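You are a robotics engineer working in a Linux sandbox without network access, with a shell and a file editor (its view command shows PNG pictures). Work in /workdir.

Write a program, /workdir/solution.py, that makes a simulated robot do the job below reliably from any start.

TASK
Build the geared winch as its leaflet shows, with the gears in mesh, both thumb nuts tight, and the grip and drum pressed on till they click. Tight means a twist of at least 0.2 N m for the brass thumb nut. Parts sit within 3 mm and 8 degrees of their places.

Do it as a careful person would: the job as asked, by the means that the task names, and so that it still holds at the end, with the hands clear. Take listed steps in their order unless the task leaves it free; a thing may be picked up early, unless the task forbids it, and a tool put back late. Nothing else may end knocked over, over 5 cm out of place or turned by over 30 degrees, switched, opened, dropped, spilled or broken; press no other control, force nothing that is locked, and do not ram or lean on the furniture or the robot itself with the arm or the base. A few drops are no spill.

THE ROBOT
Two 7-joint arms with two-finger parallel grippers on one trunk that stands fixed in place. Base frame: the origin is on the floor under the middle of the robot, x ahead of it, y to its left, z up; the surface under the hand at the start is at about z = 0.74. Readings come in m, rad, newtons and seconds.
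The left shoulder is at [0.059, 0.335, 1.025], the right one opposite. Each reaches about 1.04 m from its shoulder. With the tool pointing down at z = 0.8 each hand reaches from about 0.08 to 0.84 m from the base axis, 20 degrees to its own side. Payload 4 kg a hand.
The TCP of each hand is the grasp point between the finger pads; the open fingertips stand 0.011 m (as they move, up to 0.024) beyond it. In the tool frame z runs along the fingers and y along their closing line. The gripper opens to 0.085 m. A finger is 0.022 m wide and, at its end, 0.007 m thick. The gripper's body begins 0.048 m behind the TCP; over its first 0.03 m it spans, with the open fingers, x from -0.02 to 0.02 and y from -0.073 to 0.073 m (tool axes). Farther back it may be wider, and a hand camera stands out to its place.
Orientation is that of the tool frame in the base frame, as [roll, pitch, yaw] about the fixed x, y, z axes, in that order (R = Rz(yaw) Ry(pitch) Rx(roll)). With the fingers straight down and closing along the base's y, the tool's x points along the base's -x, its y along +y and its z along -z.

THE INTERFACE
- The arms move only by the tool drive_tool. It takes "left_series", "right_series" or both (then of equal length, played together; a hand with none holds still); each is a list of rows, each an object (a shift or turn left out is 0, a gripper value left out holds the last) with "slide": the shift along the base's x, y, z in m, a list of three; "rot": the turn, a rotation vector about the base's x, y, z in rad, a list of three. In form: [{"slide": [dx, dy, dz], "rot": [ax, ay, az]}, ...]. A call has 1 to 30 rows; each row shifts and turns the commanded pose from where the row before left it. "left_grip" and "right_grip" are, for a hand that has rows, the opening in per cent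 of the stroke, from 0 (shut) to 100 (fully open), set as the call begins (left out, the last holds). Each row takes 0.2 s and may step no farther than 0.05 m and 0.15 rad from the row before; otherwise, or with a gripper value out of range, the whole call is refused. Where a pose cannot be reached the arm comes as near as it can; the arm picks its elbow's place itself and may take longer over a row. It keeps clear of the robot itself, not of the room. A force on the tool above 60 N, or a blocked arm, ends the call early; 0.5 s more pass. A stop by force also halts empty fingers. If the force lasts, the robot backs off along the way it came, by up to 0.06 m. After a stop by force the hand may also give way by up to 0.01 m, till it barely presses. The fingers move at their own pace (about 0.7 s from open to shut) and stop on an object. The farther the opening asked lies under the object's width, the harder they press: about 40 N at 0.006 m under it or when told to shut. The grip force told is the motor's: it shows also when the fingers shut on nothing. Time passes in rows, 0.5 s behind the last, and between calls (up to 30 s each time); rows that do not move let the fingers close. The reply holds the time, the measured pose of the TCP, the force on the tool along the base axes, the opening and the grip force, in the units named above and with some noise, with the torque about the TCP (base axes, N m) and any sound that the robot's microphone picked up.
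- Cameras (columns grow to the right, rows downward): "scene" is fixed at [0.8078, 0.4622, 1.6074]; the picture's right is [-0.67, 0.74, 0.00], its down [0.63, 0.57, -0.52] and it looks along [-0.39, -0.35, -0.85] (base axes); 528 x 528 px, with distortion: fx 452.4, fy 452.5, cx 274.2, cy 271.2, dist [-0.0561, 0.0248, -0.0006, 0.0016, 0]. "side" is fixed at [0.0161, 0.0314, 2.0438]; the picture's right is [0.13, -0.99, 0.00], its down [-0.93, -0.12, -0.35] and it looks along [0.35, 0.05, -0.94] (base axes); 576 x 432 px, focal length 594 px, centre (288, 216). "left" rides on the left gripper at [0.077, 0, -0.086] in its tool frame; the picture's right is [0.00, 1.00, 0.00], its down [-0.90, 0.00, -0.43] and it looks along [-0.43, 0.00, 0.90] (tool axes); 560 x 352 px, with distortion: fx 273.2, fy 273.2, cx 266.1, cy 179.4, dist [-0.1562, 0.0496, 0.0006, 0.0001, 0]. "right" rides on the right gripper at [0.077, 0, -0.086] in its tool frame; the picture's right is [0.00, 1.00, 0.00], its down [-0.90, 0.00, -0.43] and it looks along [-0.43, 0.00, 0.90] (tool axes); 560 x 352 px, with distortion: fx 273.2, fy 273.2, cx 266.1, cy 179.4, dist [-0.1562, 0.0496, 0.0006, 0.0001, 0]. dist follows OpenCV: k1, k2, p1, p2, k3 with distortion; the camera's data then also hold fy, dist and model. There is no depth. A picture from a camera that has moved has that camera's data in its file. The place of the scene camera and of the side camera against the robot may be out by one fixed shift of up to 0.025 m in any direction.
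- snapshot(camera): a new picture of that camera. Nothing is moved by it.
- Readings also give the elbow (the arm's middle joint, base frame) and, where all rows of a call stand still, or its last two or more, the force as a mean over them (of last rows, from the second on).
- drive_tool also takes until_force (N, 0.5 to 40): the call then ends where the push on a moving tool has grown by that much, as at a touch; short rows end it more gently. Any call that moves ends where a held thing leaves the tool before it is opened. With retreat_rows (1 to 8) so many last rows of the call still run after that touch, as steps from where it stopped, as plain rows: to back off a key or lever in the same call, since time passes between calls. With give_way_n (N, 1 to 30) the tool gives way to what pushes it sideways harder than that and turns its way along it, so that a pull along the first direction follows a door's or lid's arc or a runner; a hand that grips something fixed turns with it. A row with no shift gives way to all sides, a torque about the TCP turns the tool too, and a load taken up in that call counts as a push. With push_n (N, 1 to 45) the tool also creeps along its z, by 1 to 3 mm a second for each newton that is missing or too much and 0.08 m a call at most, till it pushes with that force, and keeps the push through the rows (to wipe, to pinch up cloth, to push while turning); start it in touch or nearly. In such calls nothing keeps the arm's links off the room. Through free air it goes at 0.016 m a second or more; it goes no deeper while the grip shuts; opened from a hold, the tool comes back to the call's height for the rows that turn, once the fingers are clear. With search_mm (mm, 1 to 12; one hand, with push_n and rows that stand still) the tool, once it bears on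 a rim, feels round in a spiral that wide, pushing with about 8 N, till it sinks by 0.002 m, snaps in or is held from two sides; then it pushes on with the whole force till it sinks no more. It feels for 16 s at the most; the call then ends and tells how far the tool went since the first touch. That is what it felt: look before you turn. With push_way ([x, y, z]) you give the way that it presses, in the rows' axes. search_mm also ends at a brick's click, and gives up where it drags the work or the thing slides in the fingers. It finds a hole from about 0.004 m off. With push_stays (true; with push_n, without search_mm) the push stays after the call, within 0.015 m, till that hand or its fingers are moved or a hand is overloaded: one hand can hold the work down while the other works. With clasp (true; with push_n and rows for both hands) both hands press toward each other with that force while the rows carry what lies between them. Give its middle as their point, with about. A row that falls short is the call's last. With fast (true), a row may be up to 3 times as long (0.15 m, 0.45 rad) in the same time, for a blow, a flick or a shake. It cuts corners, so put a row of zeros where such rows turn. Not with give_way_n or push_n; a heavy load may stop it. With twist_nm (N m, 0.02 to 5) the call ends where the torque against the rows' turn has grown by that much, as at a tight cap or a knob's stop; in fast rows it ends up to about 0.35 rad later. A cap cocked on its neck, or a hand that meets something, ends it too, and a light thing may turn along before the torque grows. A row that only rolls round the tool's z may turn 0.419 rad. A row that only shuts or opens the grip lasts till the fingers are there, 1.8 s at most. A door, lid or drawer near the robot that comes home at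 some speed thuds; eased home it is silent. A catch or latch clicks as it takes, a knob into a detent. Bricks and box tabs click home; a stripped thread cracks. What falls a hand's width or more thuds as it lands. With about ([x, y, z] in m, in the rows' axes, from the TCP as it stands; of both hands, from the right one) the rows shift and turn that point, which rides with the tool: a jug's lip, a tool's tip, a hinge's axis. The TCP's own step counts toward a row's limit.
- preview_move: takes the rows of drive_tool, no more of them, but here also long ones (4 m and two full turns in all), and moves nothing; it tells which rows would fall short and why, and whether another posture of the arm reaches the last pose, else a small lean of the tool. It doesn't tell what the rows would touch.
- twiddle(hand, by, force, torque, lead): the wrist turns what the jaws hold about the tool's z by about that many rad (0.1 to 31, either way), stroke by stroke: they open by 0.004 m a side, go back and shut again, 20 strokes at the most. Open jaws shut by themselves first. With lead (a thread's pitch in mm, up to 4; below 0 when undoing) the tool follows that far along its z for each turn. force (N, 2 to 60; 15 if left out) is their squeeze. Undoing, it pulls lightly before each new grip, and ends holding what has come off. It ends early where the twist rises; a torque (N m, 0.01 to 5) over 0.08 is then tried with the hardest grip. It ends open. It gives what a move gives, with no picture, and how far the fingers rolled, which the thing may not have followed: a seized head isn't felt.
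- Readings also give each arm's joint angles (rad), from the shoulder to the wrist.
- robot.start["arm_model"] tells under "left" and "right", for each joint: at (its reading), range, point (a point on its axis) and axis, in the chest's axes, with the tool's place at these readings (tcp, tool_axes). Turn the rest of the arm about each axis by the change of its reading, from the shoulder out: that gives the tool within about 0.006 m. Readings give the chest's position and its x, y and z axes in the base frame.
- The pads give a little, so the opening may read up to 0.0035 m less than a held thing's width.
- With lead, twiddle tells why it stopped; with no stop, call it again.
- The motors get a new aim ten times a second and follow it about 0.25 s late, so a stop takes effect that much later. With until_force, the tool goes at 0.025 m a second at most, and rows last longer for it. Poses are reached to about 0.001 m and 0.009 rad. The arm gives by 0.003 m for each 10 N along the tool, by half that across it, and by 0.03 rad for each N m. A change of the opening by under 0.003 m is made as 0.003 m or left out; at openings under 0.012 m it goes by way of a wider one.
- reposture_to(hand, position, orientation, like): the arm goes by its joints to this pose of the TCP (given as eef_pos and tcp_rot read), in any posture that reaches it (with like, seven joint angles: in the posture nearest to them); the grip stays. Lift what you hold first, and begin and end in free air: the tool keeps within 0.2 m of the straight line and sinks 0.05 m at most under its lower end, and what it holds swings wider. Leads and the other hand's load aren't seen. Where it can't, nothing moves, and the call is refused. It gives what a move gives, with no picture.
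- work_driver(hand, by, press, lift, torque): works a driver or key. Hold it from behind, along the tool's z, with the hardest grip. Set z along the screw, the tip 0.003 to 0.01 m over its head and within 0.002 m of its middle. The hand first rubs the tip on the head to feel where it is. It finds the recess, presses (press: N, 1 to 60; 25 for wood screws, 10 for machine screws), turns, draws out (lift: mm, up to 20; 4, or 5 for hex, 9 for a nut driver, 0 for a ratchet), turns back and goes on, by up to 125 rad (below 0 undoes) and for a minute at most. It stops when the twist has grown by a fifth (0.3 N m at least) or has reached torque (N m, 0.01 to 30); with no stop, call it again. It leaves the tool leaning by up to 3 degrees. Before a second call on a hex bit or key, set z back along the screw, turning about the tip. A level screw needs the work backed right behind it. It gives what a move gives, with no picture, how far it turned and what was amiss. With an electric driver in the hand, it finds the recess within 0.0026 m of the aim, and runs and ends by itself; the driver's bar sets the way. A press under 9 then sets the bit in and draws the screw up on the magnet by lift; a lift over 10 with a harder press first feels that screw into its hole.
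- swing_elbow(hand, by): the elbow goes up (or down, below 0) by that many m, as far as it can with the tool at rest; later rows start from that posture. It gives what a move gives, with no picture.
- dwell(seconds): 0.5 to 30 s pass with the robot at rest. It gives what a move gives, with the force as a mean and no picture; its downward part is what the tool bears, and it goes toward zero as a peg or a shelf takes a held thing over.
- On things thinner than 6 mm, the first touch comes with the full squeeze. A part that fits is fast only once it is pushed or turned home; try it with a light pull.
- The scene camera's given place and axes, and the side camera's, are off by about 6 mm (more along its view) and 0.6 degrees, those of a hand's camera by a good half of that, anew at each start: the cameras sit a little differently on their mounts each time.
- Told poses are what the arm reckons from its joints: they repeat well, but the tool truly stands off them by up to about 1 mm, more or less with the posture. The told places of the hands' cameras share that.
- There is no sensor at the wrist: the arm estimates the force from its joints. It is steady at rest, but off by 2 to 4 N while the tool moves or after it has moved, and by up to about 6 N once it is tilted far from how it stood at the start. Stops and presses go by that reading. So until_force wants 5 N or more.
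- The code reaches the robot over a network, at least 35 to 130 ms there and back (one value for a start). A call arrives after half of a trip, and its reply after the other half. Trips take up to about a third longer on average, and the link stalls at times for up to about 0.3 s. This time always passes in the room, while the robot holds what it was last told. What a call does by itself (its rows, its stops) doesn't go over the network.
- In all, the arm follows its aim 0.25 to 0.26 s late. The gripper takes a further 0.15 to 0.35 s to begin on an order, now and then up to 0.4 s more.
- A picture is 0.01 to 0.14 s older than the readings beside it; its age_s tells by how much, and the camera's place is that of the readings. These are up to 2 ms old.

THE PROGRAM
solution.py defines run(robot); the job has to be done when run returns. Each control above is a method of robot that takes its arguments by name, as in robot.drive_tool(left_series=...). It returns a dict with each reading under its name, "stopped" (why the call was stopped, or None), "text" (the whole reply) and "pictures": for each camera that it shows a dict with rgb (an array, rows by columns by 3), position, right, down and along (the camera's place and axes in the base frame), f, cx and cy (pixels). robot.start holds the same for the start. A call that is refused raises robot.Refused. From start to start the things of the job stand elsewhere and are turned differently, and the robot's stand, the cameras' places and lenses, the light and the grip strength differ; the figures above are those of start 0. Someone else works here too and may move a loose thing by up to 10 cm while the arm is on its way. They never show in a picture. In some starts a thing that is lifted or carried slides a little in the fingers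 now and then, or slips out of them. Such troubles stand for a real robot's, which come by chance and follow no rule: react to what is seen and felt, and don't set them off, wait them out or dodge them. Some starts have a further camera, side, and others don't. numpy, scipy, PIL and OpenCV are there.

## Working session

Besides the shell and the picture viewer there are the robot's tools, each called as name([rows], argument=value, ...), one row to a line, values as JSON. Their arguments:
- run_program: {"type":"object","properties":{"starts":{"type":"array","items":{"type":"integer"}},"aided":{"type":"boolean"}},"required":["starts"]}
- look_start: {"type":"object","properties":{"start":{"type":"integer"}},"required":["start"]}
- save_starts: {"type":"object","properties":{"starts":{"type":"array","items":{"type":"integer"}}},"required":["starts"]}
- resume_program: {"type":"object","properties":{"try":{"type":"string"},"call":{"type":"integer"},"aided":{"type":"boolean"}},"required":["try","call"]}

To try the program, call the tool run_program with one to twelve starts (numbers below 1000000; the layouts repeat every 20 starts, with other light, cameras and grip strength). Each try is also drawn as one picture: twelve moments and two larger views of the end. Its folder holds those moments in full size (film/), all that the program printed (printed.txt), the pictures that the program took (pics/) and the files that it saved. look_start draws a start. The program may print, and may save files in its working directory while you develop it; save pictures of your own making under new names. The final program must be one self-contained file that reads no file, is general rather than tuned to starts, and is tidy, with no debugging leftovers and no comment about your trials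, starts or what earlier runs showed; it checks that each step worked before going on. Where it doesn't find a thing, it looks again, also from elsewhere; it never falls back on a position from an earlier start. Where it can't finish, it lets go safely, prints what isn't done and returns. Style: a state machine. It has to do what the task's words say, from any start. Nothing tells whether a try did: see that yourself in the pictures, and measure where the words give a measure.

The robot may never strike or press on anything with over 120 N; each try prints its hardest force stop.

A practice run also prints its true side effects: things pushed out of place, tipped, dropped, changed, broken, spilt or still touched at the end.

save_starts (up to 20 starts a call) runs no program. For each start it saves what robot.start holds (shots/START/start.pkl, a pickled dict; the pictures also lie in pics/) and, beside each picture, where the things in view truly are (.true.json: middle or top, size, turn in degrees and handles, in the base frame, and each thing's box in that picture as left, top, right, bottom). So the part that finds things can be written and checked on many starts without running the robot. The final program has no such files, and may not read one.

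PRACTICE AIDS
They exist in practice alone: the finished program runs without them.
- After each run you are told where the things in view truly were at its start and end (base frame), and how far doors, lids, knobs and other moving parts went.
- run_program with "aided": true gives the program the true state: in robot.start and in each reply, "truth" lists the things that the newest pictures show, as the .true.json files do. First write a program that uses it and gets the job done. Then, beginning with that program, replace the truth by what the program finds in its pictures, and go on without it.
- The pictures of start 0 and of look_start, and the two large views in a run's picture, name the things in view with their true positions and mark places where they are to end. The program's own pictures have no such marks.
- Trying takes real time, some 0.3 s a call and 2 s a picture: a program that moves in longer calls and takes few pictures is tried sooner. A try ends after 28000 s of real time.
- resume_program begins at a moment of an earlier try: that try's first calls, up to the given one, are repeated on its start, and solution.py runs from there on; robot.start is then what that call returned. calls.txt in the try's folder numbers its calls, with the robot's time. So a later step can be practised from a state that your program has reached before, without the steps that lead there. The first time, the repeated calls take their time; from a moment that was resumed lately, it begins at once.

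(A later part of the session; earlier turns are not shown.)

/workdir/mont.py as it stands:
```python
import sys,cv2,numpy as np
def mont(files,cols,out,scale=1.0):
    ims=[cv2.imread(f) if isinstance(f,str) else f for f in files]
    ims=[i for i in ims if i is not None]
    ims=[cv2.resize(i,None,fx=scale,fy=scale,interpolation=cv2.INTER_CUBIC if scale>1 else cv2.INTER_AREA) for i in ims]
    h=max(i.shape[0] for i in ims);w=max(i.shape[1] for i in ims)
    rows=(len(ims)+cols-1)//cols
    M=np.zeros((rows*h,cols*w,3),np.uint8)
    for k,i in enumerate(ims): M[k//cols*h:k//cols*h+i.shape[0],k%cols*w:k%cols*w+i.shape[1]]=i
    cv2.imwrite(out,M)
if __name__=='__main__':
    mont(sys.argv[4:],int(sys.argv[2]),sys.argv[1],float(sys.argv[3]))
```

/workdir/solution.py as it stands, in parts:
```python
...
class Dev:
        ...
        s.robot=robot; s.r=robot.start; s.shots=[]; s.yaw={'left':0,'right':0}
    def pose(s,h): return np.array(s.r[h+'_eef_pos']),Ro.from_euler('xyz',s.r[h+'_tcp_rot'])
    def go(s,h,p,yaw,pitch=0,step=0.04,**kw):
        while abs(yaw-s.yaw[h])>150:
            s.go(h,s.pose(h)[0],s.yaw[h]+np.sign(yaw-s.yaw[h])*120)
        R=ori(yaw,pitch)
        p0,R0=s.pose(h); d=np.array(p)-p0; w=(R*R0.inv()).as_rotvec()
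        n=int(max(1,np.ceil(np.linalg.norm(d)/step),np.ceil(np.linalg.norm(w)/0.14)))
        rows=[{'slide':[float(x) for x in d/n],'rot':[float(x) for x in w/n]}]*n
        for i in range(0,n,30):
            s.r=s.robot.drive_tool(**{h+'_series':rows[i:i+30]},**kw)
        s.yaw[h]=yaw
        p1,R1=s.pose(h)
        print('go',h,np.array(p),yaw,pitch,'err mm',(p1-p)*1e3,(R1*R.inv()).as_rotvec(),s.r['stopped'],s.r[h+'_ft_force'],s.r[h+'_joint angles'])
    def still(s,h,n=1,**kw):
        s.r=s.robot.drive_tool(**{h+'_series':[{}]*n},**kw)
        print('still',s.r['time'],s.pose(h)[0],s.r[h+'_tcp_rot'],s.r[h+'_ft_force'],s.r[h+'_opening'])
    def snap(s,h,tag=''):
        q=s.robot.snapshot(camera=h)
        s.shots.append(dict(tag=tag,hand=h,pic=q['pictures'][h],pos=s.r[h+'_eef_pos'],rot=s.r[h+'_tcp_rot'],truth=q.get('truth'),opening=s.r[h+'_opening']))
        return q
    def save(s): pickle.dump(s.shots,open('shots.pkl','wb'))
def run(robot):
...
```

run_program(starts=[0], aided=true)

```text
start 0: the program ran to its end; ended at 62 s after 68 calls; force stops 0; side effects: none; picture: runs/003_start0/film.png
truly, at the start (base frame, m): steel axle middle [0.41, 0.381, 0.768], turned -90.0 degrees; steel axle middle [0.41, 0.347, 0.768], turned -90.0 degrees; steel axle middle [0.41, 0.313, 0.768], turned -90.0 degrees; steel axle middle [0.41, 0.279, 0.768], turned -90.0 degrees; short spacer middle [0.439, 0.475, 0.753], turned 92.0 degrees; tall spacer middle [0.529, 0.305, 0.758], turned -94.0 degrees; red drive pinion middle [0.635, 0.001, 0.774], turned 75.0 degrees; green double gear middle [0.571, -0.133, 0.757], turned 103.0 degrees; blue double gear middle [0.428, -0.079, 0.757], turned -61.0 degrees; yellow output gear middle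 [0.501, -0.24, 0.765], turned -114.0 degrees; bridge pillar middle [0.724, 0.387, 0.754], turned 171.0 degrees; bridge pillar middle [0.648, 0.068, 0.763], turned 56.0 degrees; winch bridge middle [0.415, 0.115, 0.761], turned -90.0 degrees; brass thumb nut middle [0.372, 0.175, 0.755], turned 160.0 degrees; brass thumb nut middle [0.593, 0.287, 0.755], turned -178.0 degrees; red drive grip middle [0.409, -0.21, 0.757], turned 78.0 degrees
truly, at the end (base frame, m): steel axle middle [0.41, 0.381, 0.768], turned -90.0 degrees; steel axle middle [0.41, 0.347, 0.768], turned -90.0 degrees; steel axle middle [0.41, 0.313, 0.768], turned -90.0 degrees; steel axle middle [0.41, 0.279, 0.768], turned -90.0 degrees; short spacer middle [0.439, 0.475, 0.753], turned 92.0 degrees; tall spacer middle [0.529, 0.305, 0.758], turned -94.0 degrees; red drive pinion middle [0.635, 0.001, 0.774], turned 75.0 degrees; green double gear middle [0.571, -0.133, 0.757], turned 103.0 degrees; blue double gear middle [0.428, -0.079, 0.757], turned -61.0 degrees; yellow output gear middle [0.501, -0.24, 0.765], turned -114.0 degrees; bridge pillar middle [0.724, 0.387, 0.754], turned 171.0 degrees; bridge pillar middle [0.648, 0.068, 0.763], turned 56.0 degrees; winch bridge middle [0.415, 0.115, 0.761], turned -90.0 degrees; brass thumb nut middle [0.372, 0.175, 0.755], turned 160.0 degrees; brass thumb nut middle [0.593, 0.287, 0.755], turned -178.0 degrees; red drive grip middle [0.409, -0.21, 0.757], turned 78.0 degrees
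412, 1.285, -2.122, 1.696, 1.194, 2.044, 3.06]
go right [ 0.48 -0.24  0.85] 180 0 err mm [-25.5  12.5 139.2] [ 0.0216 -0.0082 -1.759 ] None [1.0, -1.3, 1.0] [-0.41, 1.288, -2.122, 1.7, 1.196, 2.044, 3.065]
go right [ 0.48 -0.24  0.81] 180 0 err mm [-26.6  13.6 178. ] [ 0.0216 -0.0082 -1.759 ] None [0.8, -0.5, 0.6] [-0.408, 1.288, -2.121, 1.703, 1.194, 2.04, 3.061]
go right [ 0.48 -0.24  0.81] 180 -40 err mm [-27.4  13.2 177.7] [-0.5868 -0.515  -1.679 ] None [0.7, 0.3, -0.2] [-0.403, 1.297, -2.133, 1.707, 1.199, 2.053, 3.06]
go right [ 0.48 -0.24  0.85] 180 0 err mm [-27.7  13.8 136.4] [ 0.0305 -0.008  -1.7431] None [-0.3, -0.3, -0.3] [-0.407, 1.3, -2.135, 1.716, 1.203, 2.047, 3.063]
go right [ 0.39 -0.21  0.85] 180 0 err mm [ 60.9 -16.1 135.4] [ 0.0273 -0.0077 -1.742 ] None [0.2, -1.1, -0.3] [-0.407, 1.3, -2.133, 1.721, 1.199, 2.046, 3.06]
go right [ 0.39  -0.21   0.795] 180 0 err mm [ 60.2 -15.2 189.2] [ 0.028  -0.0084 -1.733 ] None [0.8, -0.8, 0.1] [-0.405, 1.302, -2.133, 1.724, 1.201, 2.044, 3.063]
go right [ 0.39  -0.21   0.795] 180 -40 err mm [ 58.7 -15.  188.4] [-0.5716 -0.5194 -1.6566] None [0.8, -1.8, -0.7] [-0.405, 1.304, -2.135, 1.731, 1.199, 2.044, 3.067]
go right [ 0.39 -0.21  0.85] 180 0 err mm [ 58.1 -14.3 132.3] [ 0.0273 -0.0074 -1.724 ] None [0.7, -1.7, -0.7] [-0.405, 1.306, -2.133, 1.735, 1.199, 2.04, 3.063]
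go right [ 0.33 -0.1   0.85] 180 0 err mm [ 115.4 -122.8  130.1] [ 0.0273 -0.0072 -1.707 ] None [0.4, -0.1, -0.2] [-0.396, 1.318, -2.145, 1.745, 1.203, 2.051, 3.061]
go right [ 0.33 -0.1   0.8 ] 180 0 err mm [ 113.7 -120.7  178.1] [ 0.037  -0.006  -1.6981] None [0.5, -1.6, -0.3] [-0.396, 1.319, -2.147, 1.761, 1.204, 2.042, 3.06]
go right [ 0.33 -0.1   0.8 ] 180 -40 err mm [ 111.1 -119.2  176.5] [-0.5485 -0.5295 -1.6191] None [0.8, 0.8, 0.3] [-0.393, 1.323, -2.147, 1.77, 1.201, 2.04, 3.065]
go right [ 0.33 -0.1   0.85] 180 0 err mm [ 109.2 -117.8  125.4] [ 0.0376 -0.0064 -1.6721] None [-0.1, 0.3, 0.4] [-0.384, 1.332, -2.155, 1.777, 1.204, 2.049, 3.06]
go right [0.635 0.02  0.85 ] 90 0 err mm [-190.5 -228.5  120.2] [ 0.0197 -0.0256 -0.1015] None [0.1, -0.2, 1.7] [-0.363, 1.339, -2.136, 1.761, 1.223, 2.039, 3.063]
go right [0.635 0.02  0.82 ] 90 0 err mm [-184.4 -219.7  144.1] [ 0.0197 -0.0266 -0.1015] None [0.0, -0.7, 0.6] [-0.333, 1.36, -2.135, 1.747, 1.257, 2.051, 3.061]
go right [0.635 0.02  0.82 ] 90 -45 err mm [-179.1 -210.8  139. ] [-0.7372  0.0096 -0.1088] None [-0.2, -1.1, 0.3] [-0.318, 1.393, -2.155, 1.749, 1.292, 2.051, 3.058]
```

```bash
cd /workdir; head -42 runs/003_start0/printed.txt | cut -c1-260
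```

```text
go right [ 0.45 -0.35  1.  ] 90 0 err mm [-3.1 94.9 27. ] [-0.001  -0.0109 -0.5622] stopped in row 9 (right hand): the arm was blocked (upper arm on something outside); the commanded pose is now the measured one [0.9, 0.3, 1.5] [-0.651, 0.881, -1.772, 1.641, 0
go left [0.55  0.115 0.9  ] 90 0 err mm [ 0.   0.  -0.6] [ 0.007   0.0006 -0.0022] None [2.4, 1.5, -3.5] [0.342, 0.668, -0.126, 1.395, 0.094, 1.087, 1.087]
go left [0.55  0.115 0.83 ] 90 0 err mm [0.6 0.1 0.2] [-0.004  -0.0016 -0.0002] None [2.6, 0.8, -2.5] [0.337, 0.757, -0.126, 1.478, 0.106, 0.911, 1.079]
still 8.4 [0.55   0.115  0.8304] [-3.14, -0.004, -1.571] [2.2, 0.7, -2.6] 0.0851
still 9.2 [0.55   0.1149 0.8304] [-3.14, -0.004, -1.571] [2.2, 0.6, -2.5] 0.0851
still 10.0 [0.55   0.115  0.8304] [-3.14, -0.004, -1.571] [2.3, 0.6, -2.5] 0.0851
go left [0.55  0.115 0.83 ] 90 0 err mm [ 0.  -0.1  0.4] [-0.004  -0.0016 -0.0002] None [2.2, 0.8, -2.4] [0.337, 0.756, -0.126, 1.48, 0.105, 0.909, 1.079]
go left [0.55  0.115 0.83 ] 90 0 err mm [-0.2  0.  -0.4] [ 0.003   0.0056 -0.0002] None [2.5, -0.7, -1.5] [0.34, 0.761, -0.124, 1.471, 0.108, 0.922, 1.075]
go left [0.55  0.115 0.83 ] 90 0 err mm [ 0.3 -0.1  0.1] [ 0.004  -0.0076 -0.0002] None [1.3, -0.3, -1.2] [0.344, 0.754, -0.12, 1.485, 0.112, 0.904, 1.07]
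go left [0.55  0.115 0.83 ] 90 0 err mm [-0.2  0.5 -0.6] [-0.004  -0.0016 -0.0002] None [2.0, -0.3, -1.5] [0.335, 0.756, -0.126, 1.484, 0.106, 0.906, 1.079]
taken  {'position': array([0.5502, 0.0377, 0.9152]), 'right': array([-1.    ,  0.001 , -0.0005]), 'down': array([0.0006, 0.9044, 0.4267]), 'along': array([ 0.0008,  0.4267, -0.9044]), 'f': 273.2, 'cx': 266.1, 'cy': 179.4, 'fy': 273.2, 'dist': array([-0.1562,  
go left [0.55  0.115 0.83 ] 180 0 err mm [-0.2  0.2 -0.3] [-0.0056 -0.003  -0.    ] None [1.5, 2.0, -0.3] [0.579, 0.756, 0.291, 1.497, -0.255, 0.922, -0.209]
still 17.1 [0.5496 0.115  0.8295] [3.136, -0.002, 0.002] [1.0, 1.6, -0.3] 0.0851
go left [0.55  0.115 0.83 ] 270 0 err mm [-0.6  0.1  0. ] [-0.      0.0006  0.0022] None [2.2, 0.6, -2.1] [0.805, 0.831, 0.698, 1.504, -0.59, 1.025, -1.527]
still 21.2 [0.5498 0.1152 0.8301] [-3.141, 0.0, 1.571] [2.2, 0.8, -2.0] 0.0851
go left [0.55 0.2  0.83] 180 -30 err mm [0.2 1.2 0.2] [ 0.0014  0.0004 -0.0028] None [0.8, 2.7, -2.6] [0.29, 1.079, 0.248, 0.916, -0.274, 1.693, -0.07]
go left [0.41 0.33 0.83] 180 0 err mm [-0.2 -0.7  0.4] [-0.0016  0.003   0.    ] None [1.5, 0.1, -1.1] [0.253, 0.456, 0.339, 2.136, -0.267, 0.595, 0.276]
go left [0.41 0.33 0.82] 180 -35 err mm [-0.6  0.7 -0.5] [0.0029 0.0031 0.0069] None [2.6, 3.0, -1.5] [0.192, 0.862, 0.332, 1.562, -0.192, 1.377, 0.201]
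go left [0.41  0.115 0.83 ] 180 0 err mm [ 0.3 -0.7  0. ] [ 0.0004 -0.002   0.    ] None [2.9, 0.1, -2.1] [0.792, 0.55, 0.339, 1.943, -0.276, 0.691, -0.284]
go left [0.38  0.175 0.8  ] 180 -35 err mm [ 0.1  0.  -0.1] [-0.0013 -0.0039 -0.0081] None [0.3, 2.5, -2.2] [0.452, 0.874, 0.248, 1.592, -0.328, 1.318, -0.038]
go left [0.58  0.295 0.83 ] 180 0 err mm [-1.  -0.4 -0.1] [-0.0006  0.004   0.002 ] None [1.4, 0.0, -3.0] [0.269, 0.738, 0.34, 1.546, -0.29, 0.911, 0.166]
go left [0.56  0.295 0.79 ] 180 0 err mm [ 0.6  0.1 -0.3] [-0.0006  0.004   0.002 ] None [3.7, 1.7, -3.5] [0.26, 0.771, 0.312, 1.644, -0.312, 0.778, 0.192]
go left [0.55  0.295 0.79 ] 180 -40 err mm [0.6 0.7 0.1] [ 0.0003 -0.0051 -0.0003] None [1.1, 1.4, -1.4] [0.087, 1.26, 0.129, 0.721, -0.131, 1.861, 0.005]
go left [0.45 0.35 1.  ] 180 0 err mm [-0.6 -0.5  0.6] [-0.0016 -0.002   0.002 ] None [3.0, 0.9, -3.7] [0.07, 0.237, 0.157, 1.738, -0.042, 1.166, 0.098]
go right [ 0.55  -0.133  0.85 ] 180 0 err mm [ -88.7 -103.4  150.3] [ 0.0135 -0.0079 -1.82  ] None [1.0, -0.5, 0.8] [-0.429, 1.26, -2.112, 1.655, 1.183, 2.049, 3.058]
go right [ 0.55  -0.133  0.795] 180 0 err mm [ -89.4 -102.9  204. ] [ 0.0133 -0.0095 -1.812 ] None [0.6, 0.2, 1.0] [-0.428, 1.26, -2.11, 1.658, 1.185, 2.047, 3.063]
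go right [ 0.55  -0.133  0.795] 180 -40 err mm [ -89.2 -101.6  202.8] [-0.6185 -0.5024 -1.734 ] None [0.0, -0.4, 0.2] [-0.426, 1.262, -2.108, 1.66, 1.185, 2.046, 3.06]
go right [ 0.55  -0.133  0.85 ] 180 0 err mm [ -89.8 -100.8  146.9] [ 0.0119 -0.0076 -1.803 ] None [0.1, -1.3, -0.1] [-0.424, 1.264, -2.108, 1.663, 1.185, 2.044, 3.065]
go right [ 0.41  -0.079  0.85 ] 180 0 err mm [  48.6 -153.3  144.8] [ 0.011  -0.0083 -1.794 ] None [-0.6, -1.1, 1.5] [-0.422, 1.267, -2.107, 1.67, 1.185, 2.04, 3.065]
go right [ 0.41  -0.079  0.795] 180 0 err mm [  46.3 -150.9  197.7] [ 0.0216 -0.0084 -1.777 ] None [1.8, -1.3, 1.5] [-0.415, 1.283, -2.126, 1.688, 1.196, 2.049, 3.061]
go right [ 0.41  -0.079  0.795] 180 -40 err mm [  45.7 -149.8  196.2] [-0.597  -0.5098 -1.7043] None [0.3, -2.0, 0.6] [-0.414, 1.283, -2.122, 1.693, 1.194, 2.046, 3.056]
go right [ 0.41  -0.079  0.85 ] 180 0 err mm [  44.9 -149.   140.3] [ 0.0216 -0.0083 -1.768 ] None [0.5, -1.6, 0.7] [-0.412, 1.285, -2.122, 1.696, 1.194, 2.044, 3.06]
go right [ 0.48 -0.24  0.85] 180 0 err mm [-25.5  12.5 139.2] [ 0.0216 -0.0082 -1.759 ] None [1.0, -1.3, 1.0] [-0.41, 1.288, -2.122, 1.7, 1.196, 2.044, 3.065]
go right [ 0.48 -0.24  0.81] 180 0 err mm [-26.6  13.6 178. ] [ 0.0216 -0.0082 -1.759 ] None [0.8, -0.5, 0.6] [-0.408, 1.288, -2.121, 1.703, 1.194, 2.04, 3.061]
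go right [ 0.48 -0.24  0.81] 180 -40 err mm [-27.4  13.2 177.7] [-0.5868 -0.515  -1.679 ] None [0.7, 0.3, -0.2] [-0.403, 1.297, -2.133, 1.707, 1.199, 2.053, 3.06]
go right [ 0.48 -0.24  0.85] 180 0 err mm [-27.7  13.8 136.4] [ 0.0305 -0.008  -1.7431] None [-0.3, -0.3, -0.3] [-0.407, 1.3, -2.135, 1.716, 1.203, 2.047, 3.063]
go right [ 0.39 -0.21  0.85] 180 0 err mm [ 60.9 -16.1 135.4] [ 0.0273 -0.0077 -1.742 ] None [0.2, -1.1, -0.3] [-0.407, 1.3, -2.133, 1.721, 1.199, 2.046, 3.06]
go right [ 0.39  -0.21   0.795] 180 0 err mm [ 60.2 -15.2 189.2] [ 0.028  -0.0084 -1.733 ] None [0.8, -0.8, 0.1] [-0.405, 1.302, -2.133, 1.724, 1.201, 2.044, 3.063]
go right [ 0.39  -0.21   0.795] 180 -40 err mm [ 58.7 -15.  188.4] [-0.5716 -0.5194 -1.6566] None [0.8, -1.8, -0.7] [-0.405, 1.304, -2.135, 1.731, 1.199, 2.044, 3.067]
go right [ 0.39 -0.21  0.85] 180 0 err mm [ 58.1 -14.3 132.3] [ 0.0273 -0.0074 -1.724 ] None [0.7, -1.7, -0.7] [-0.405, 1.306, -2.133, 1.735, 1.199, 2.04, 3.063]
go right [ 0.33 -0.1   0.85] 180 0 err mm [ 115.4 -122.8  130.1] [ 0.0273 -0.0072 -1.707 ] None [0.4, -0.1, -0.2] [-0.396, 1.318, -2.145, 1.745, 1.203, 2.051, 3.061]
go right [ 0.33 -0.1   0.8 ] 180 0 err mm [ 113.7 -120.7  178.1] [ 0.037  -0.006  -1.6981] None [0.5, -1.6, -0.3] [-0.396, 1.319, -2.147, 1.761, 1.204, 2.042, 3.06]
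```

```bash
cd /workdir; ls runs/003_start0/pics/*left.png; python3 mont.py v/a.png 2 1.7 $(ls runs/003_start0/pics/0*_left.png | tail -n +2 | head -6);  python3 mont.py v/b.png 2 1.7 $(ls runs/003_start0/pics/0*_left.png | tail -n +8 | head -4)
```

```text
runs/003_start0/pics/000_left.png
runs/003_start0/pics/013_left.png
runs/003_start0/pics/017_left.png
runs/003_start0/pics/020_left.png
runs/003_start0/pics/023_left.png
runs/003_start0/pics/025_left.png
runs/003_start0/pics/028_left.png
runs/003_start0/pics/030_left.png
runs/003_start0/pics/032_left.png
runs/003_start0/pics/036_left.png
runs/003_start0/pics/038_left.png
```

View /workdir/v/a.png

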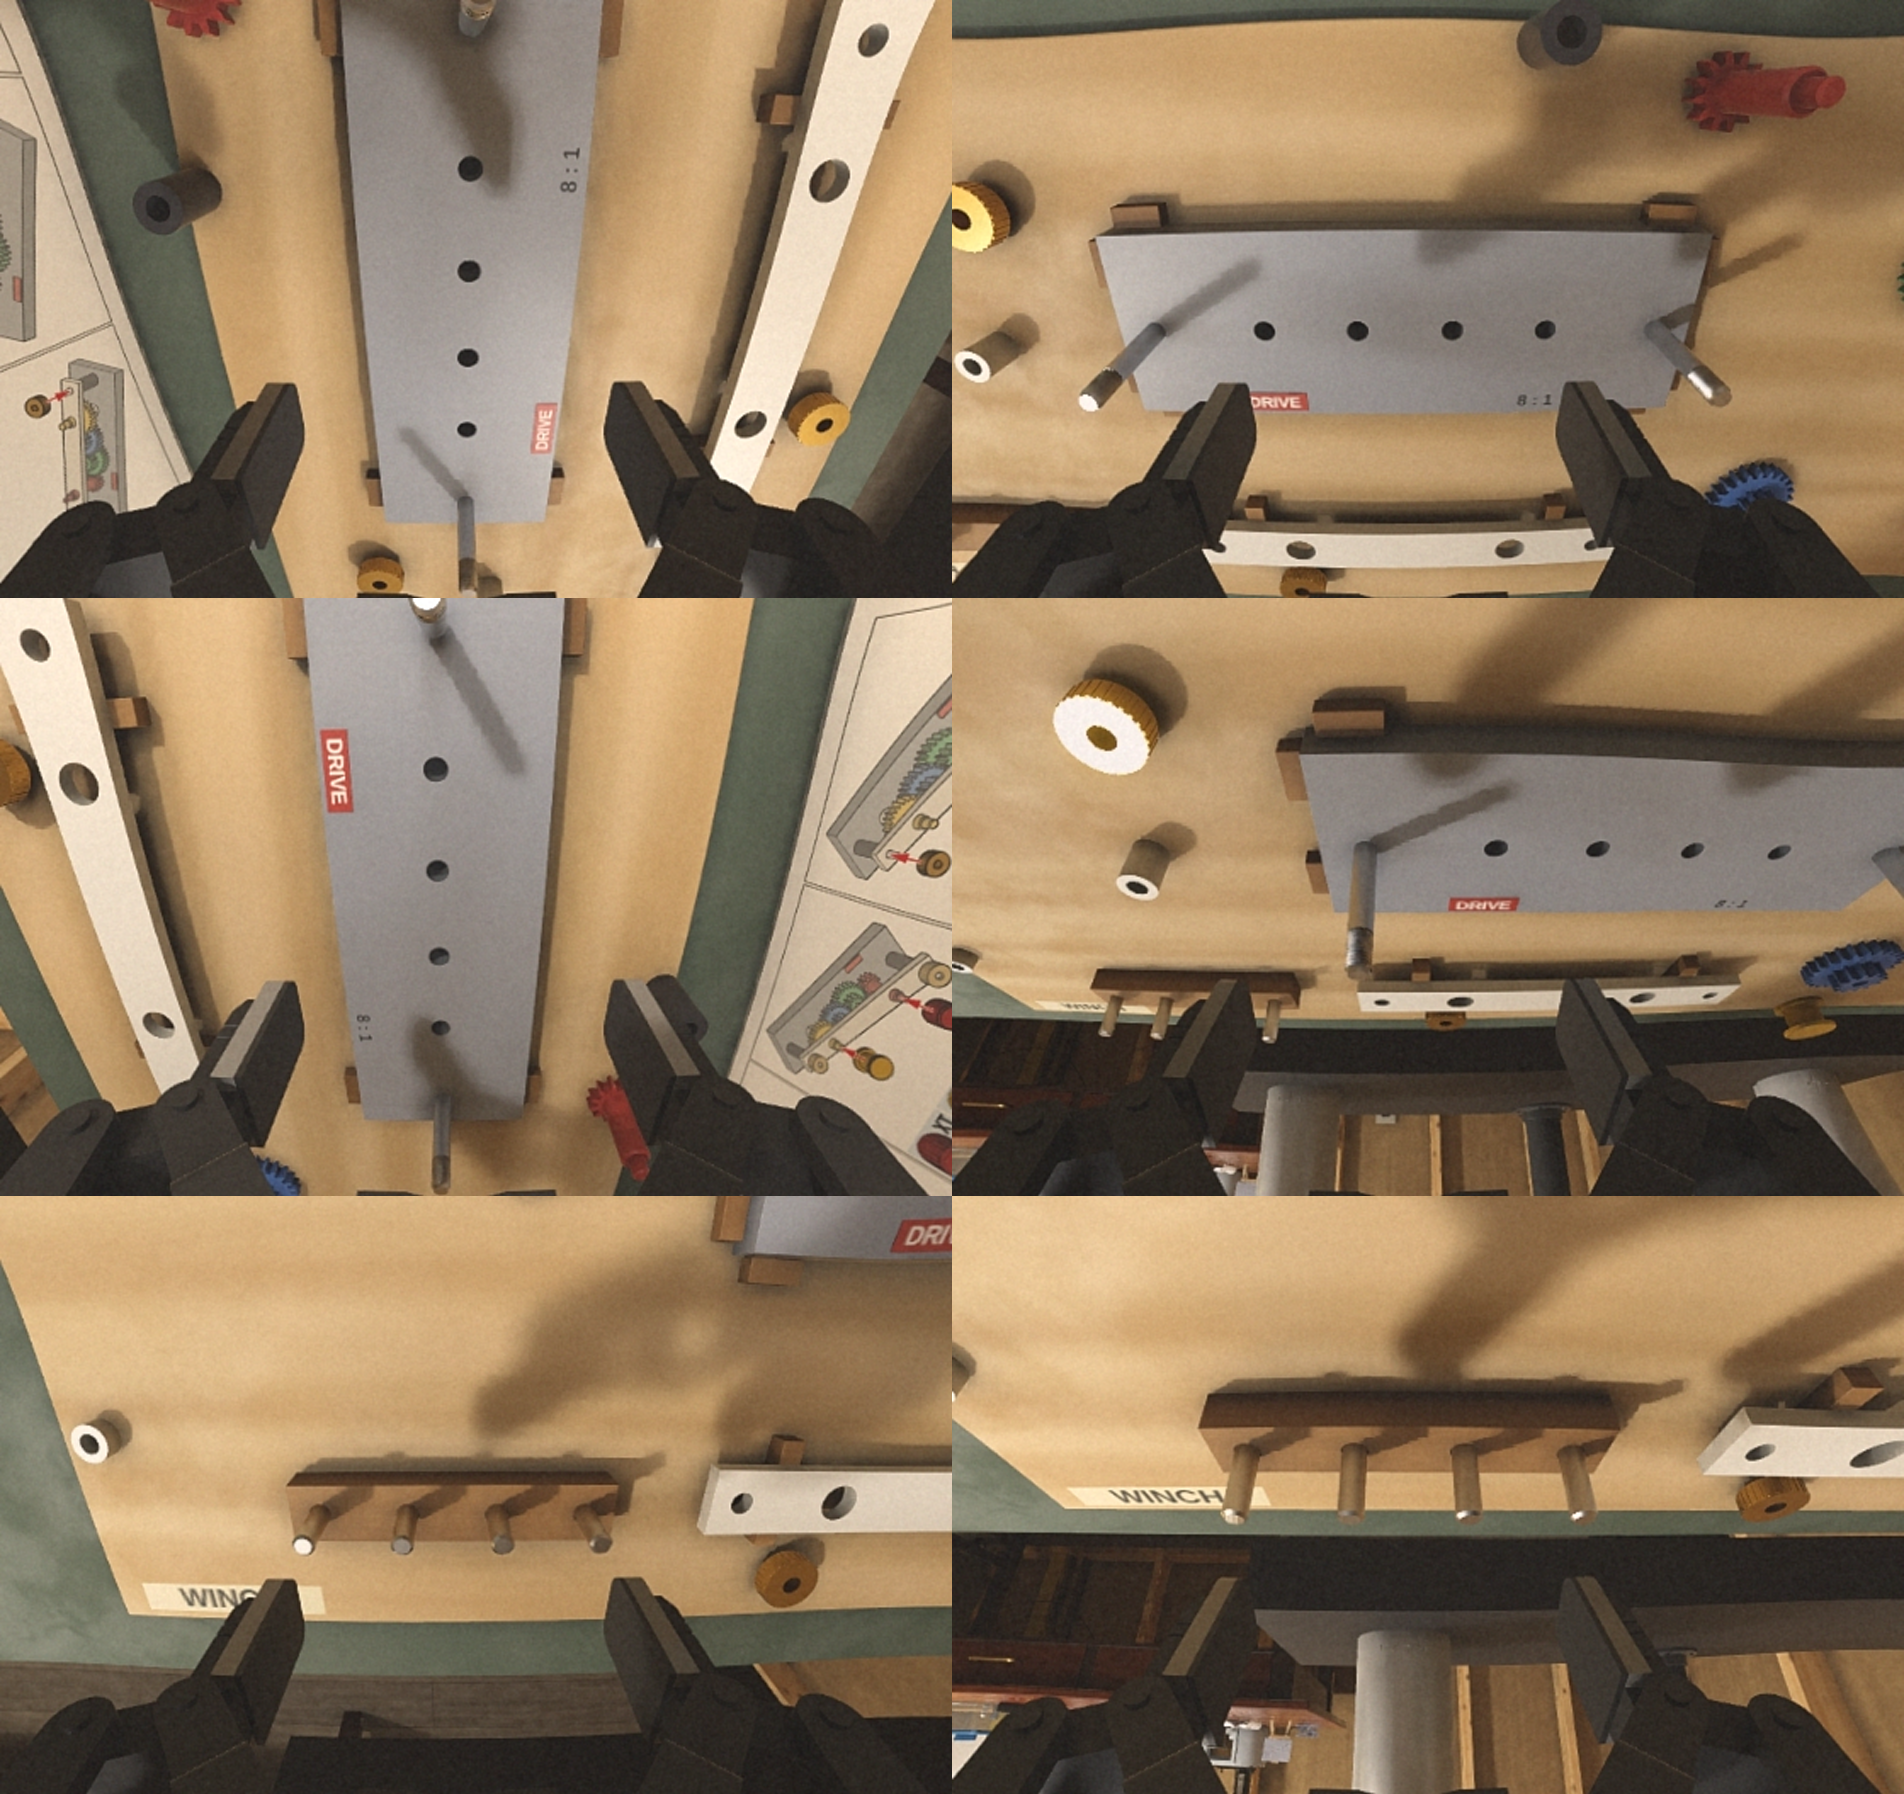

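View /workdir/v/b.png

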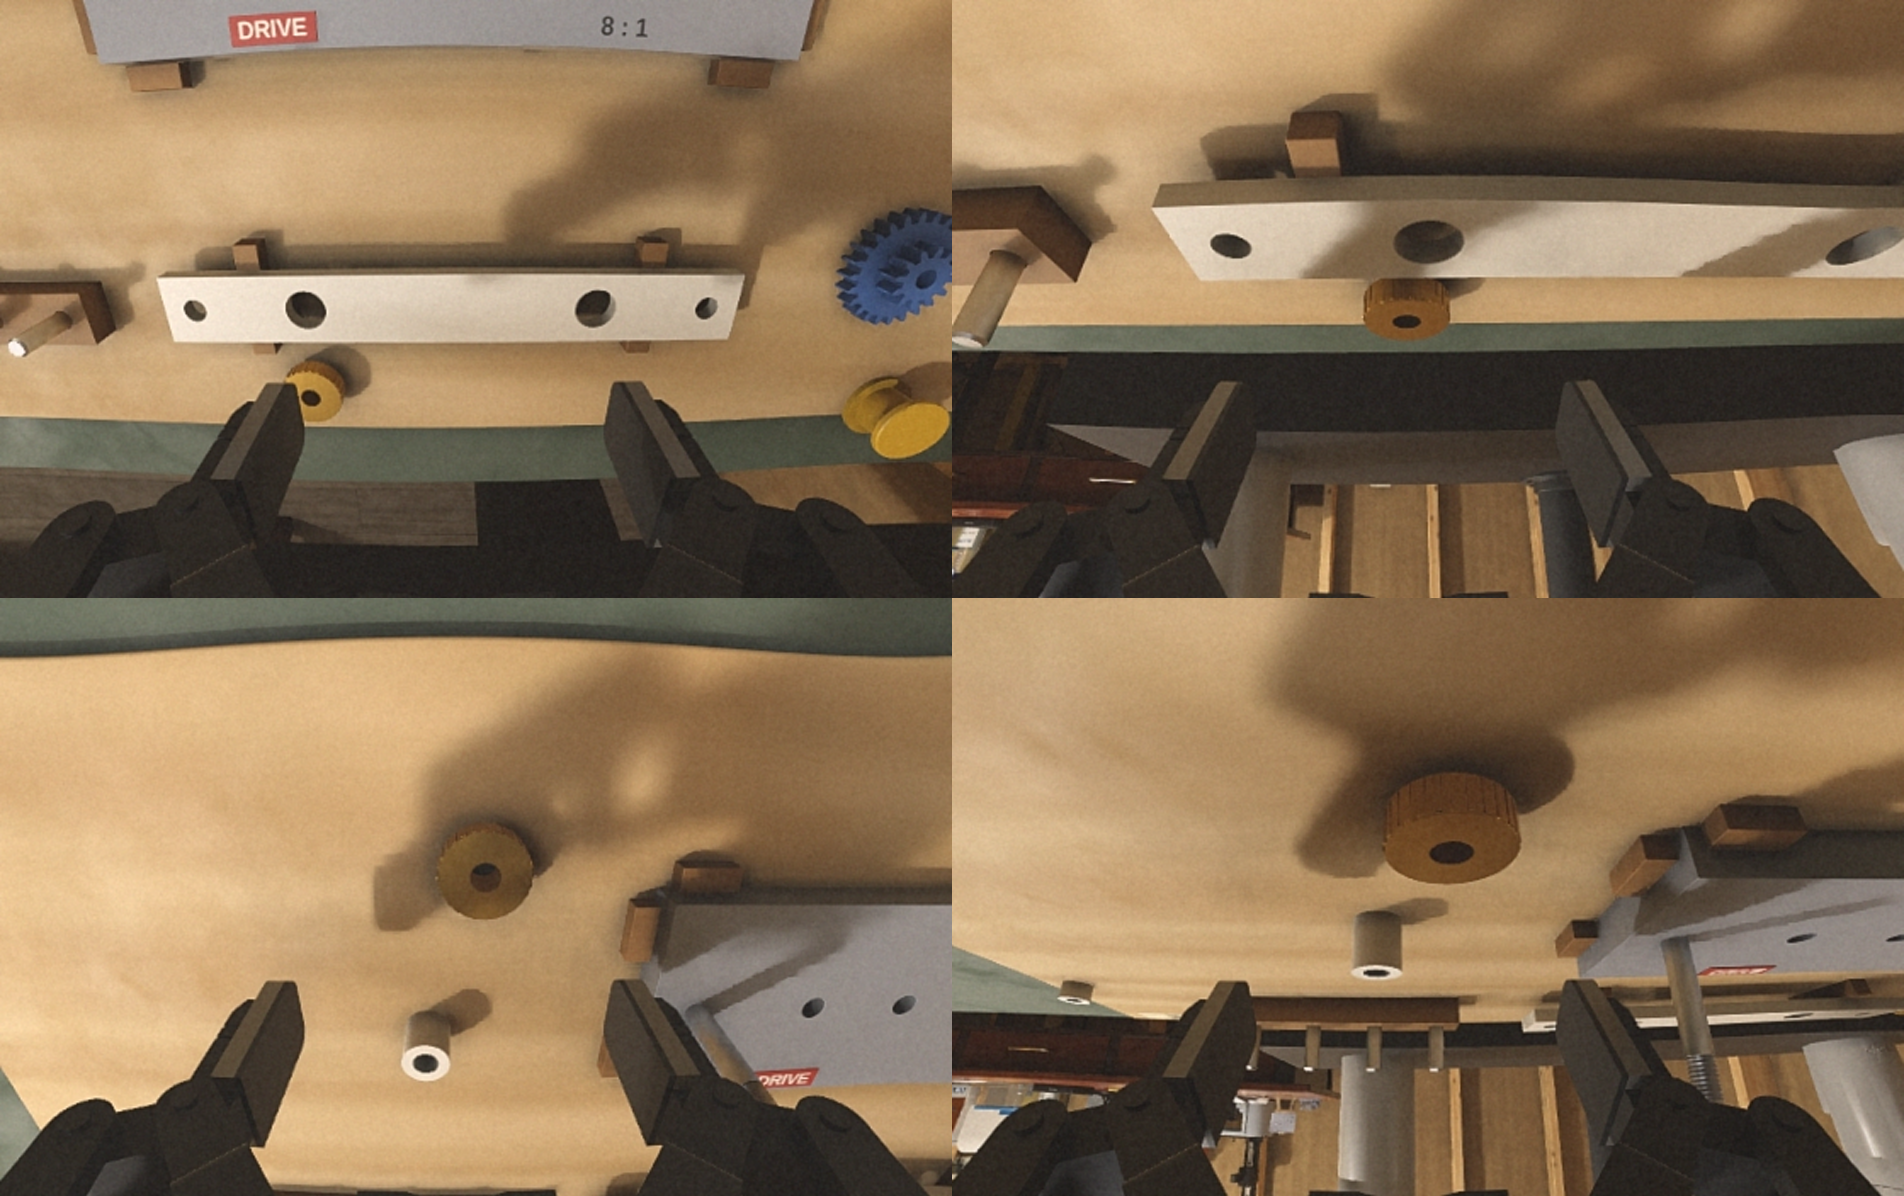

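```bash
cd /workdir; mkdir -p src
cat > src/00_head.py <<'E'
import cv2
import numpy as np
from scipy import ndimage
from scipy.optimize import least_squares
from scipy.spatial.transform import Rotation

MM = 1e-3
UP = np.array([0.0, 0.0, 1.0])
HANDS = ("left", "right")
E
cat > src/10_kin.py <<'E'


def unit(v):
    return np.asarray(v, float) / np.linalg.norm(v)


def turn(vector):
    return Rotation.from_rotvec(vector).as_matrix()


def turn_vector(matrix):
    return Rotation.from_matrix(matrix).as_rotvec()


def wrap(angle, period=2 * np.pi):
    return (angle + period / 2) % period - period / 2


def pointing_down(yaw):
    """Tool axes with the fingers down; at yaw 0 the camera is on the robot's side."""
    return turn(UP * yaw) @ np.diag([-1.0, 1.0, -1.0])


class Kinematics:
    """Joint angles that put the tool at a pose with the elbow straight up."""

    def __init__(self, model, chest, tool_axes):
        self.at = np.array(model["at"])
        self.limits = np.array(model["range"])
        self.points = np.array(model["point"]) + chest
        self.axes = np.array([unit(a) for a in model["axis"]])
        self.tcp = np.array(model["tcp"]) + chest
        self.tool_axes = tool_axes
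        tcp, self.upright, points, axes = self.forward(np.zeros(7))
        self.signs = np.sign(axes.sum(axis=1))
        self.shoulder = np.array([*points[0, :2], points[1, 2]])
        self.upper, self.fore, self.hand = np.diff([points[1, 2], points[3, 2], points[5, 2], tcp[2]])

    def forward(self, joints):
        rot, shift, points, axes = np.eye(3), np.zeros(3), [], []
        for point, axis, angle in zip(self.points, self.axes, joints - self.at):
            points.append(rot @ point + shift)
            axes.append(rot @ axis)
            rot = rot @ turn(axis * angle)
            shift = points[-1] - rot @ point
        return rot @ self.tcp + shift, rot @ self.tool_axes, np.array(points), np.array(axes)

    def stretch(self, pos, rot):
        return np.linalg.norm(pos - self.hand * rot[:, 2] - self.shoulder)

    def solve(self, pos, rot, margin=0.12):
        wrist = pos - self.hand * rot[:, 2] - self.shoulder
        span = np.linalg.norm(wrist)
        bend = (span**2 - self.upper**2 - self.fore**2) / (2 * self.upper * self.fore)
        if abs(bend) > 0.955:
            return None
        elbow = np.arccos(bend)
        heading = np.arctan2(wrist[1], wrist[0])
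        lift = np.arccos(wrist[2] / span) - np.arctan2(self.fore * np.sin(elbow), self.upper + self.fore * bend)
        rest = (turn(UP * heading) @ turn([0, lift + elbow, 0])).T @ rot @ self.upright.T
        roll = np.arctan(rest[1, 2] / rest[0, 2]) if abs(rest[0, 2]) > 1e-6 else 0.0
        rest = turn(-UP * roll) @ rest
        pitch, spin = np.arctan2(rest[0, 2], rest[2, 2]), np.arctan2(rest[1, 0], rest[1, 1])
        joints = np.array([heading, lift, 0.0, elbow, roll, pitch, spin]) * self.signs
        inside = (joints > self.limits[:, 0] + margin) & (joints < self.limits[:, 1] - margin)
        return joints if inside.all() else None
E
cat > devlib.py <<'E'

import pickle,time
np.set_printoptions(precision=4,suppress=True,linewidth=200)
def ori(yaw,pitch=0): return turn([0,0,np.radians(yaw)])@turn([0,np.radians(pitch),0])@pointing_down(0)
class Dev:
    def __init__(s,robot):
        s.robot=robot; s.r=robot.start; s.shots=[]
        m=robot.start.get('arm_model') or pickle.load(open('/workdir/shots/0/start.pkl','rb'))['arm_model']
        s.kin={h:Kinematics(m[h],np.array(s.r['chest position']),np.array(m[h]['tool_axes']).T) for h in HANDS}
    def pose(s,h): return np.array(s.r[h+'_eef_pos']),Rotation.from_euler('xyz',s.r[h+'_tcp_rot']).as_matrix()
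    def rep(s,tag,h,p,R):
        p1,R1=s.pose(h)
        print(tag,h,s.r['time'],np.array(p),'err',(p1-p)*1e3,turn_vector(R1@R.T).round(3),s.r['stopped'],s.r[h+'_ft_force'],s.r[h+'_joint angles'])
    def jump(s,h,p,R):
        p=np.array(p,float); q=s.kin[h].solve(p,R)
        if q is None: print('NO IK',h,p); return False
        try: s.r=s.robot.reposture_to(hand=h,position=p.tolist(),orientation=Rotation.from_matrix(R).as_euler('xyz').tolist(),like=q.tolist())
        except s.robot.Refused as e: print('REFUSED',e); return False
        s.rep('jump',h,p,R); return True
    def go(s,h,p,R=None,step=0.04,**kw):
        p0,R0=s.pose(h); R=R0 if R is None else R; d=np.array(p)-p0; w=turn_vector(R@R0.T)
        n=int(max(1,np.ceil(np.linalg.norm(d)/step),np.ceil(np.linalg.norm(w)/0.14)))
        rows=[{'slide':(d/n).tolist(),'rot':(w/n).tolist()}]*n
        for i in range(0,n,30):
            s.r=s.robot.drive_tool(**{h+'_series':rows[i:i+30]},**kw)
        s.rep('go',h,p,R)
    def still(s,h,n=1,**kw):
        s.r=s.robot.drive_tool(**{h+'_series':[{}]*n},**kw)
        print('still',s.r['time'],s.pose(h)[0],s.r[h+'_tcp_rot'],s.r[h+'_ft_force'],s.r[h+'_opening'],s.r['stopped'])
    def snap(s,h,tag=''):
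        q=s.robot.snapshot(camera=h)
        s.shots.append(dict(tag=tag,hand=h,pic=q['pictures'][h],pos=s.r[h+'_eef_pos'],rot=s.r[h+'_tcp_rot'],truth=q.get('truth'),opening=s.r[h+'_opening']))
        return q
    def save(s): pickle.dump(s.shots,open('shots.pkl','wb'))
E
cat src/00_head.py src/10_kin.py devlib.py > solution.py; cat >> solution.py <<'E'
def run(robot):
    d=Dev(robot)
    park={'left':[0.42,0.45,1.02],'right':[0.42,-0.25,1.02]}
    for h in HANDS: d.jump(h,park[h],ori(180)); d.snap(h,'park')
    for h in HANDS:
        d.jump(h,[0.55,0.115,0.92],ori(180)); d.still(h); d.snap(h,'plate')
        d.go(h,[0.55,0.115,0.85],ori(180))
        for y in (90,135,180,225,270):
            if d.jump(h,[0.55,0.115,0.85],ori(y)): d.still(h); d.snap(h,'plate')
        for p,y,t in (([0.51,0.115,0.85],180,0),([0.58,0.08,0.85],180,0),([0.55,0.115,0.85],180,-25),([0.53,0.115,0.85],180,20),([0.55,0.115,0.85],90,-25),([0.55,0.115,0.85],270,-25)):
            if d.jump(h,p,ori(y,t)): d.still(h); d.snap(h,'plate')
        d.jump(h,[0.55,0.115,0.92],ori(180))
        if h=='left':
            for p,y in (([0.42,0.115,0.85],180),([0.42,0.115,0.85],110),([0.42,0.115,0.85],250),([0.41,0.33,0.83],180),([0.41,0.33,0.83],90),([0.41,0.33,0.83],270),([0.53,0.30,0.80],270),([0.56,0.30,0.80],180),([0.56,0.30,0.80],90),([0.56,0.4,0.93],90),([0.62,0.3,0.97],180),([0.62,0.3,0.97],270)):
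                if d.jump(h,p,ori(y)): d.still(h); d.snap(h,'fix')
            d.jump(h,park[h],ori(180))
    h='right'
    for p in ([0.571,-0.133,0.81],[0.428,-0.079,0.81],[0.501,-0.24,0.82],[0.409,-0.21,0.80],[0.35,-0.1,0.81],[0.635,0.0,0.83]):
        d.jump(h,[p[0],p[1],0.88],ori(180))
        for y,t in ((180,0),(90,0),(270,0),(270,-35)):
            q=np.array(p)+0.03*ori(y)[:,0]*-1*(t==0)
            if d.jump(h,q,ori(y,t)): d.still(h); d.snap(h,'part')
        d.jump(h,[p[0],p[1],0.88],ori(270))
    d.save()
E
python3 - <<'E'
exec(open('/workdir/solution.py').read())
class R: start=pickle.load(open('/workdir/shots/0/start.pkl','rb'))
d=Dev(R)
for h in HANDS:
    k=d.kin[h]; print(k.signs,k.shoulder,k.upper,k.fore,k.hand); print(k.forward(np.zeros(7)))
    for y,t in((180,0),(90,20),(270,-30),(0,0)):
        q=k.solve(np.array([.5,0.1,.85]),ori(y,t)); 
        if q is not None: f=k.forward(q); print(q,f[0],turn_vector(f[1]@ori(y,t).T))
E
```

```text
[-1.  1.  1.  1.  1.  1.  1.] [0.0602 0.3299 1.025 ] 0.42074053254306465 0.3143386119928071 0.30950025042473794
(array([0.0602, 0.3286, 2.0696]), array([[-1.    , -0.0001, -0.    ],
       [ 0.0001, -1.    , -0.    ],
       [-0.    , -0.    ,  1.    ]]), array([[0.0602, 0.3299, 0.8966],
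       [0.0602, 0.3353, 1.025 ],
       [0.0602, 0.3416, 1.2354],
       [0.0602, 0.3353, 1.4457],
       [0.0602, 0.3289, 1.6541],
       [0.0602, 0.3287, 1.7601],
       [0.0602, 0.3286, 1.9275]]), array([[ 0.    ,  0.    , -1.    ],
       [ 0.    ,  1.    ,  0.    ],
       [ 0.    , -0.    ,  1.    ],
       [ 0.0001,  1.    ,  0.0001],
       [ 0.    , -0.0001,  1.    ],
       [ 0.0002,  1.    ,  0.    ],
       [-0.    , -0.    ,  1.    ]]))
[ 0.4817  0.6491  0.      1.6141  0.      0.8784 -0.4816] [0.4995 0.0988 0.85  ] [-0.      0.     -0.0002]
[ 0.2749  0.611   0.      1.7749 -0.5185  0.7264  1.6825] [0.4998 0.0987 0.8501] [ 0.     -0.0001 -0.0002]
[ 0.1692  0.6358  0.      1.8312 -0.8037  0.754  -1.1181] [0.5    0.0988 0.8501] [ 0.     -0.     -0.0002]
[ 0.4817  0.6491  0.      1.6141 -0.      0.8783  2.66  ] [0.4994 0.0988 0.85  ] [-0.     -0.     -0.0002]
[ 1.  1. -1.  1. -1.  1. -1.] [ 0.0602 -0.3301  1.025 ] 0.42071029760404444 0.31435380332047225 0.309500360455492
(array([ 0.0602, -0.3289,  2.0696]), array([[-1.    , -0.    , -0.    ],
       [ 0.    , -1.    , -0.0001],
       [-0.    , -0.0001,  1.    ]]), array([[ 0.0602, -0.3301,  0.8966],
       [ 0.0602, -0.3355,  1.025 ],
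       [ 0.0602, -0.3419,  1.2353],
       [ 0.0602, -0.3355,  1.4457],
       [ 0.0601, -0.3291,  1.6541],
       [ 0.0602, -0.329 ,  1.7601],
       [ 0.0602, -0.3288,  1.9275]]), array([[ 0.    ,  0.    ,  1.    ],
       [ 0.    ,  1.    ,  0.    ],
       [ 0.    , -0.    , -1.    ],
       [ 0.    ,  1.    ,  0.    ],
       [ 0.    ,  0.0001, -1.    ],
       [ 0.    ,  1.    ,  0.0001],
       [ 0.    ,  0.0001, -1.    ]]))
[ 0.7742  0.8952 -0.      1.097  -0.0001  1.1493 -0.7742] [0.4991 0.1009 0.85  ] [ 0.0001 -0.     -0.0001]
[ 0.8836  1.1499 -0.      0.6002  0.2197  1.6634 -2.4641] [0.499  0.1008 0.85  ] [ 0.     -0.0002 -0.    ]
[ 0.7742  0.8952 -0.      1.097   0.0001  1.1494  2.3673] [0.4991 0.1009 0.85  ] [-0.0001 -0.0001 -0.0001]
```

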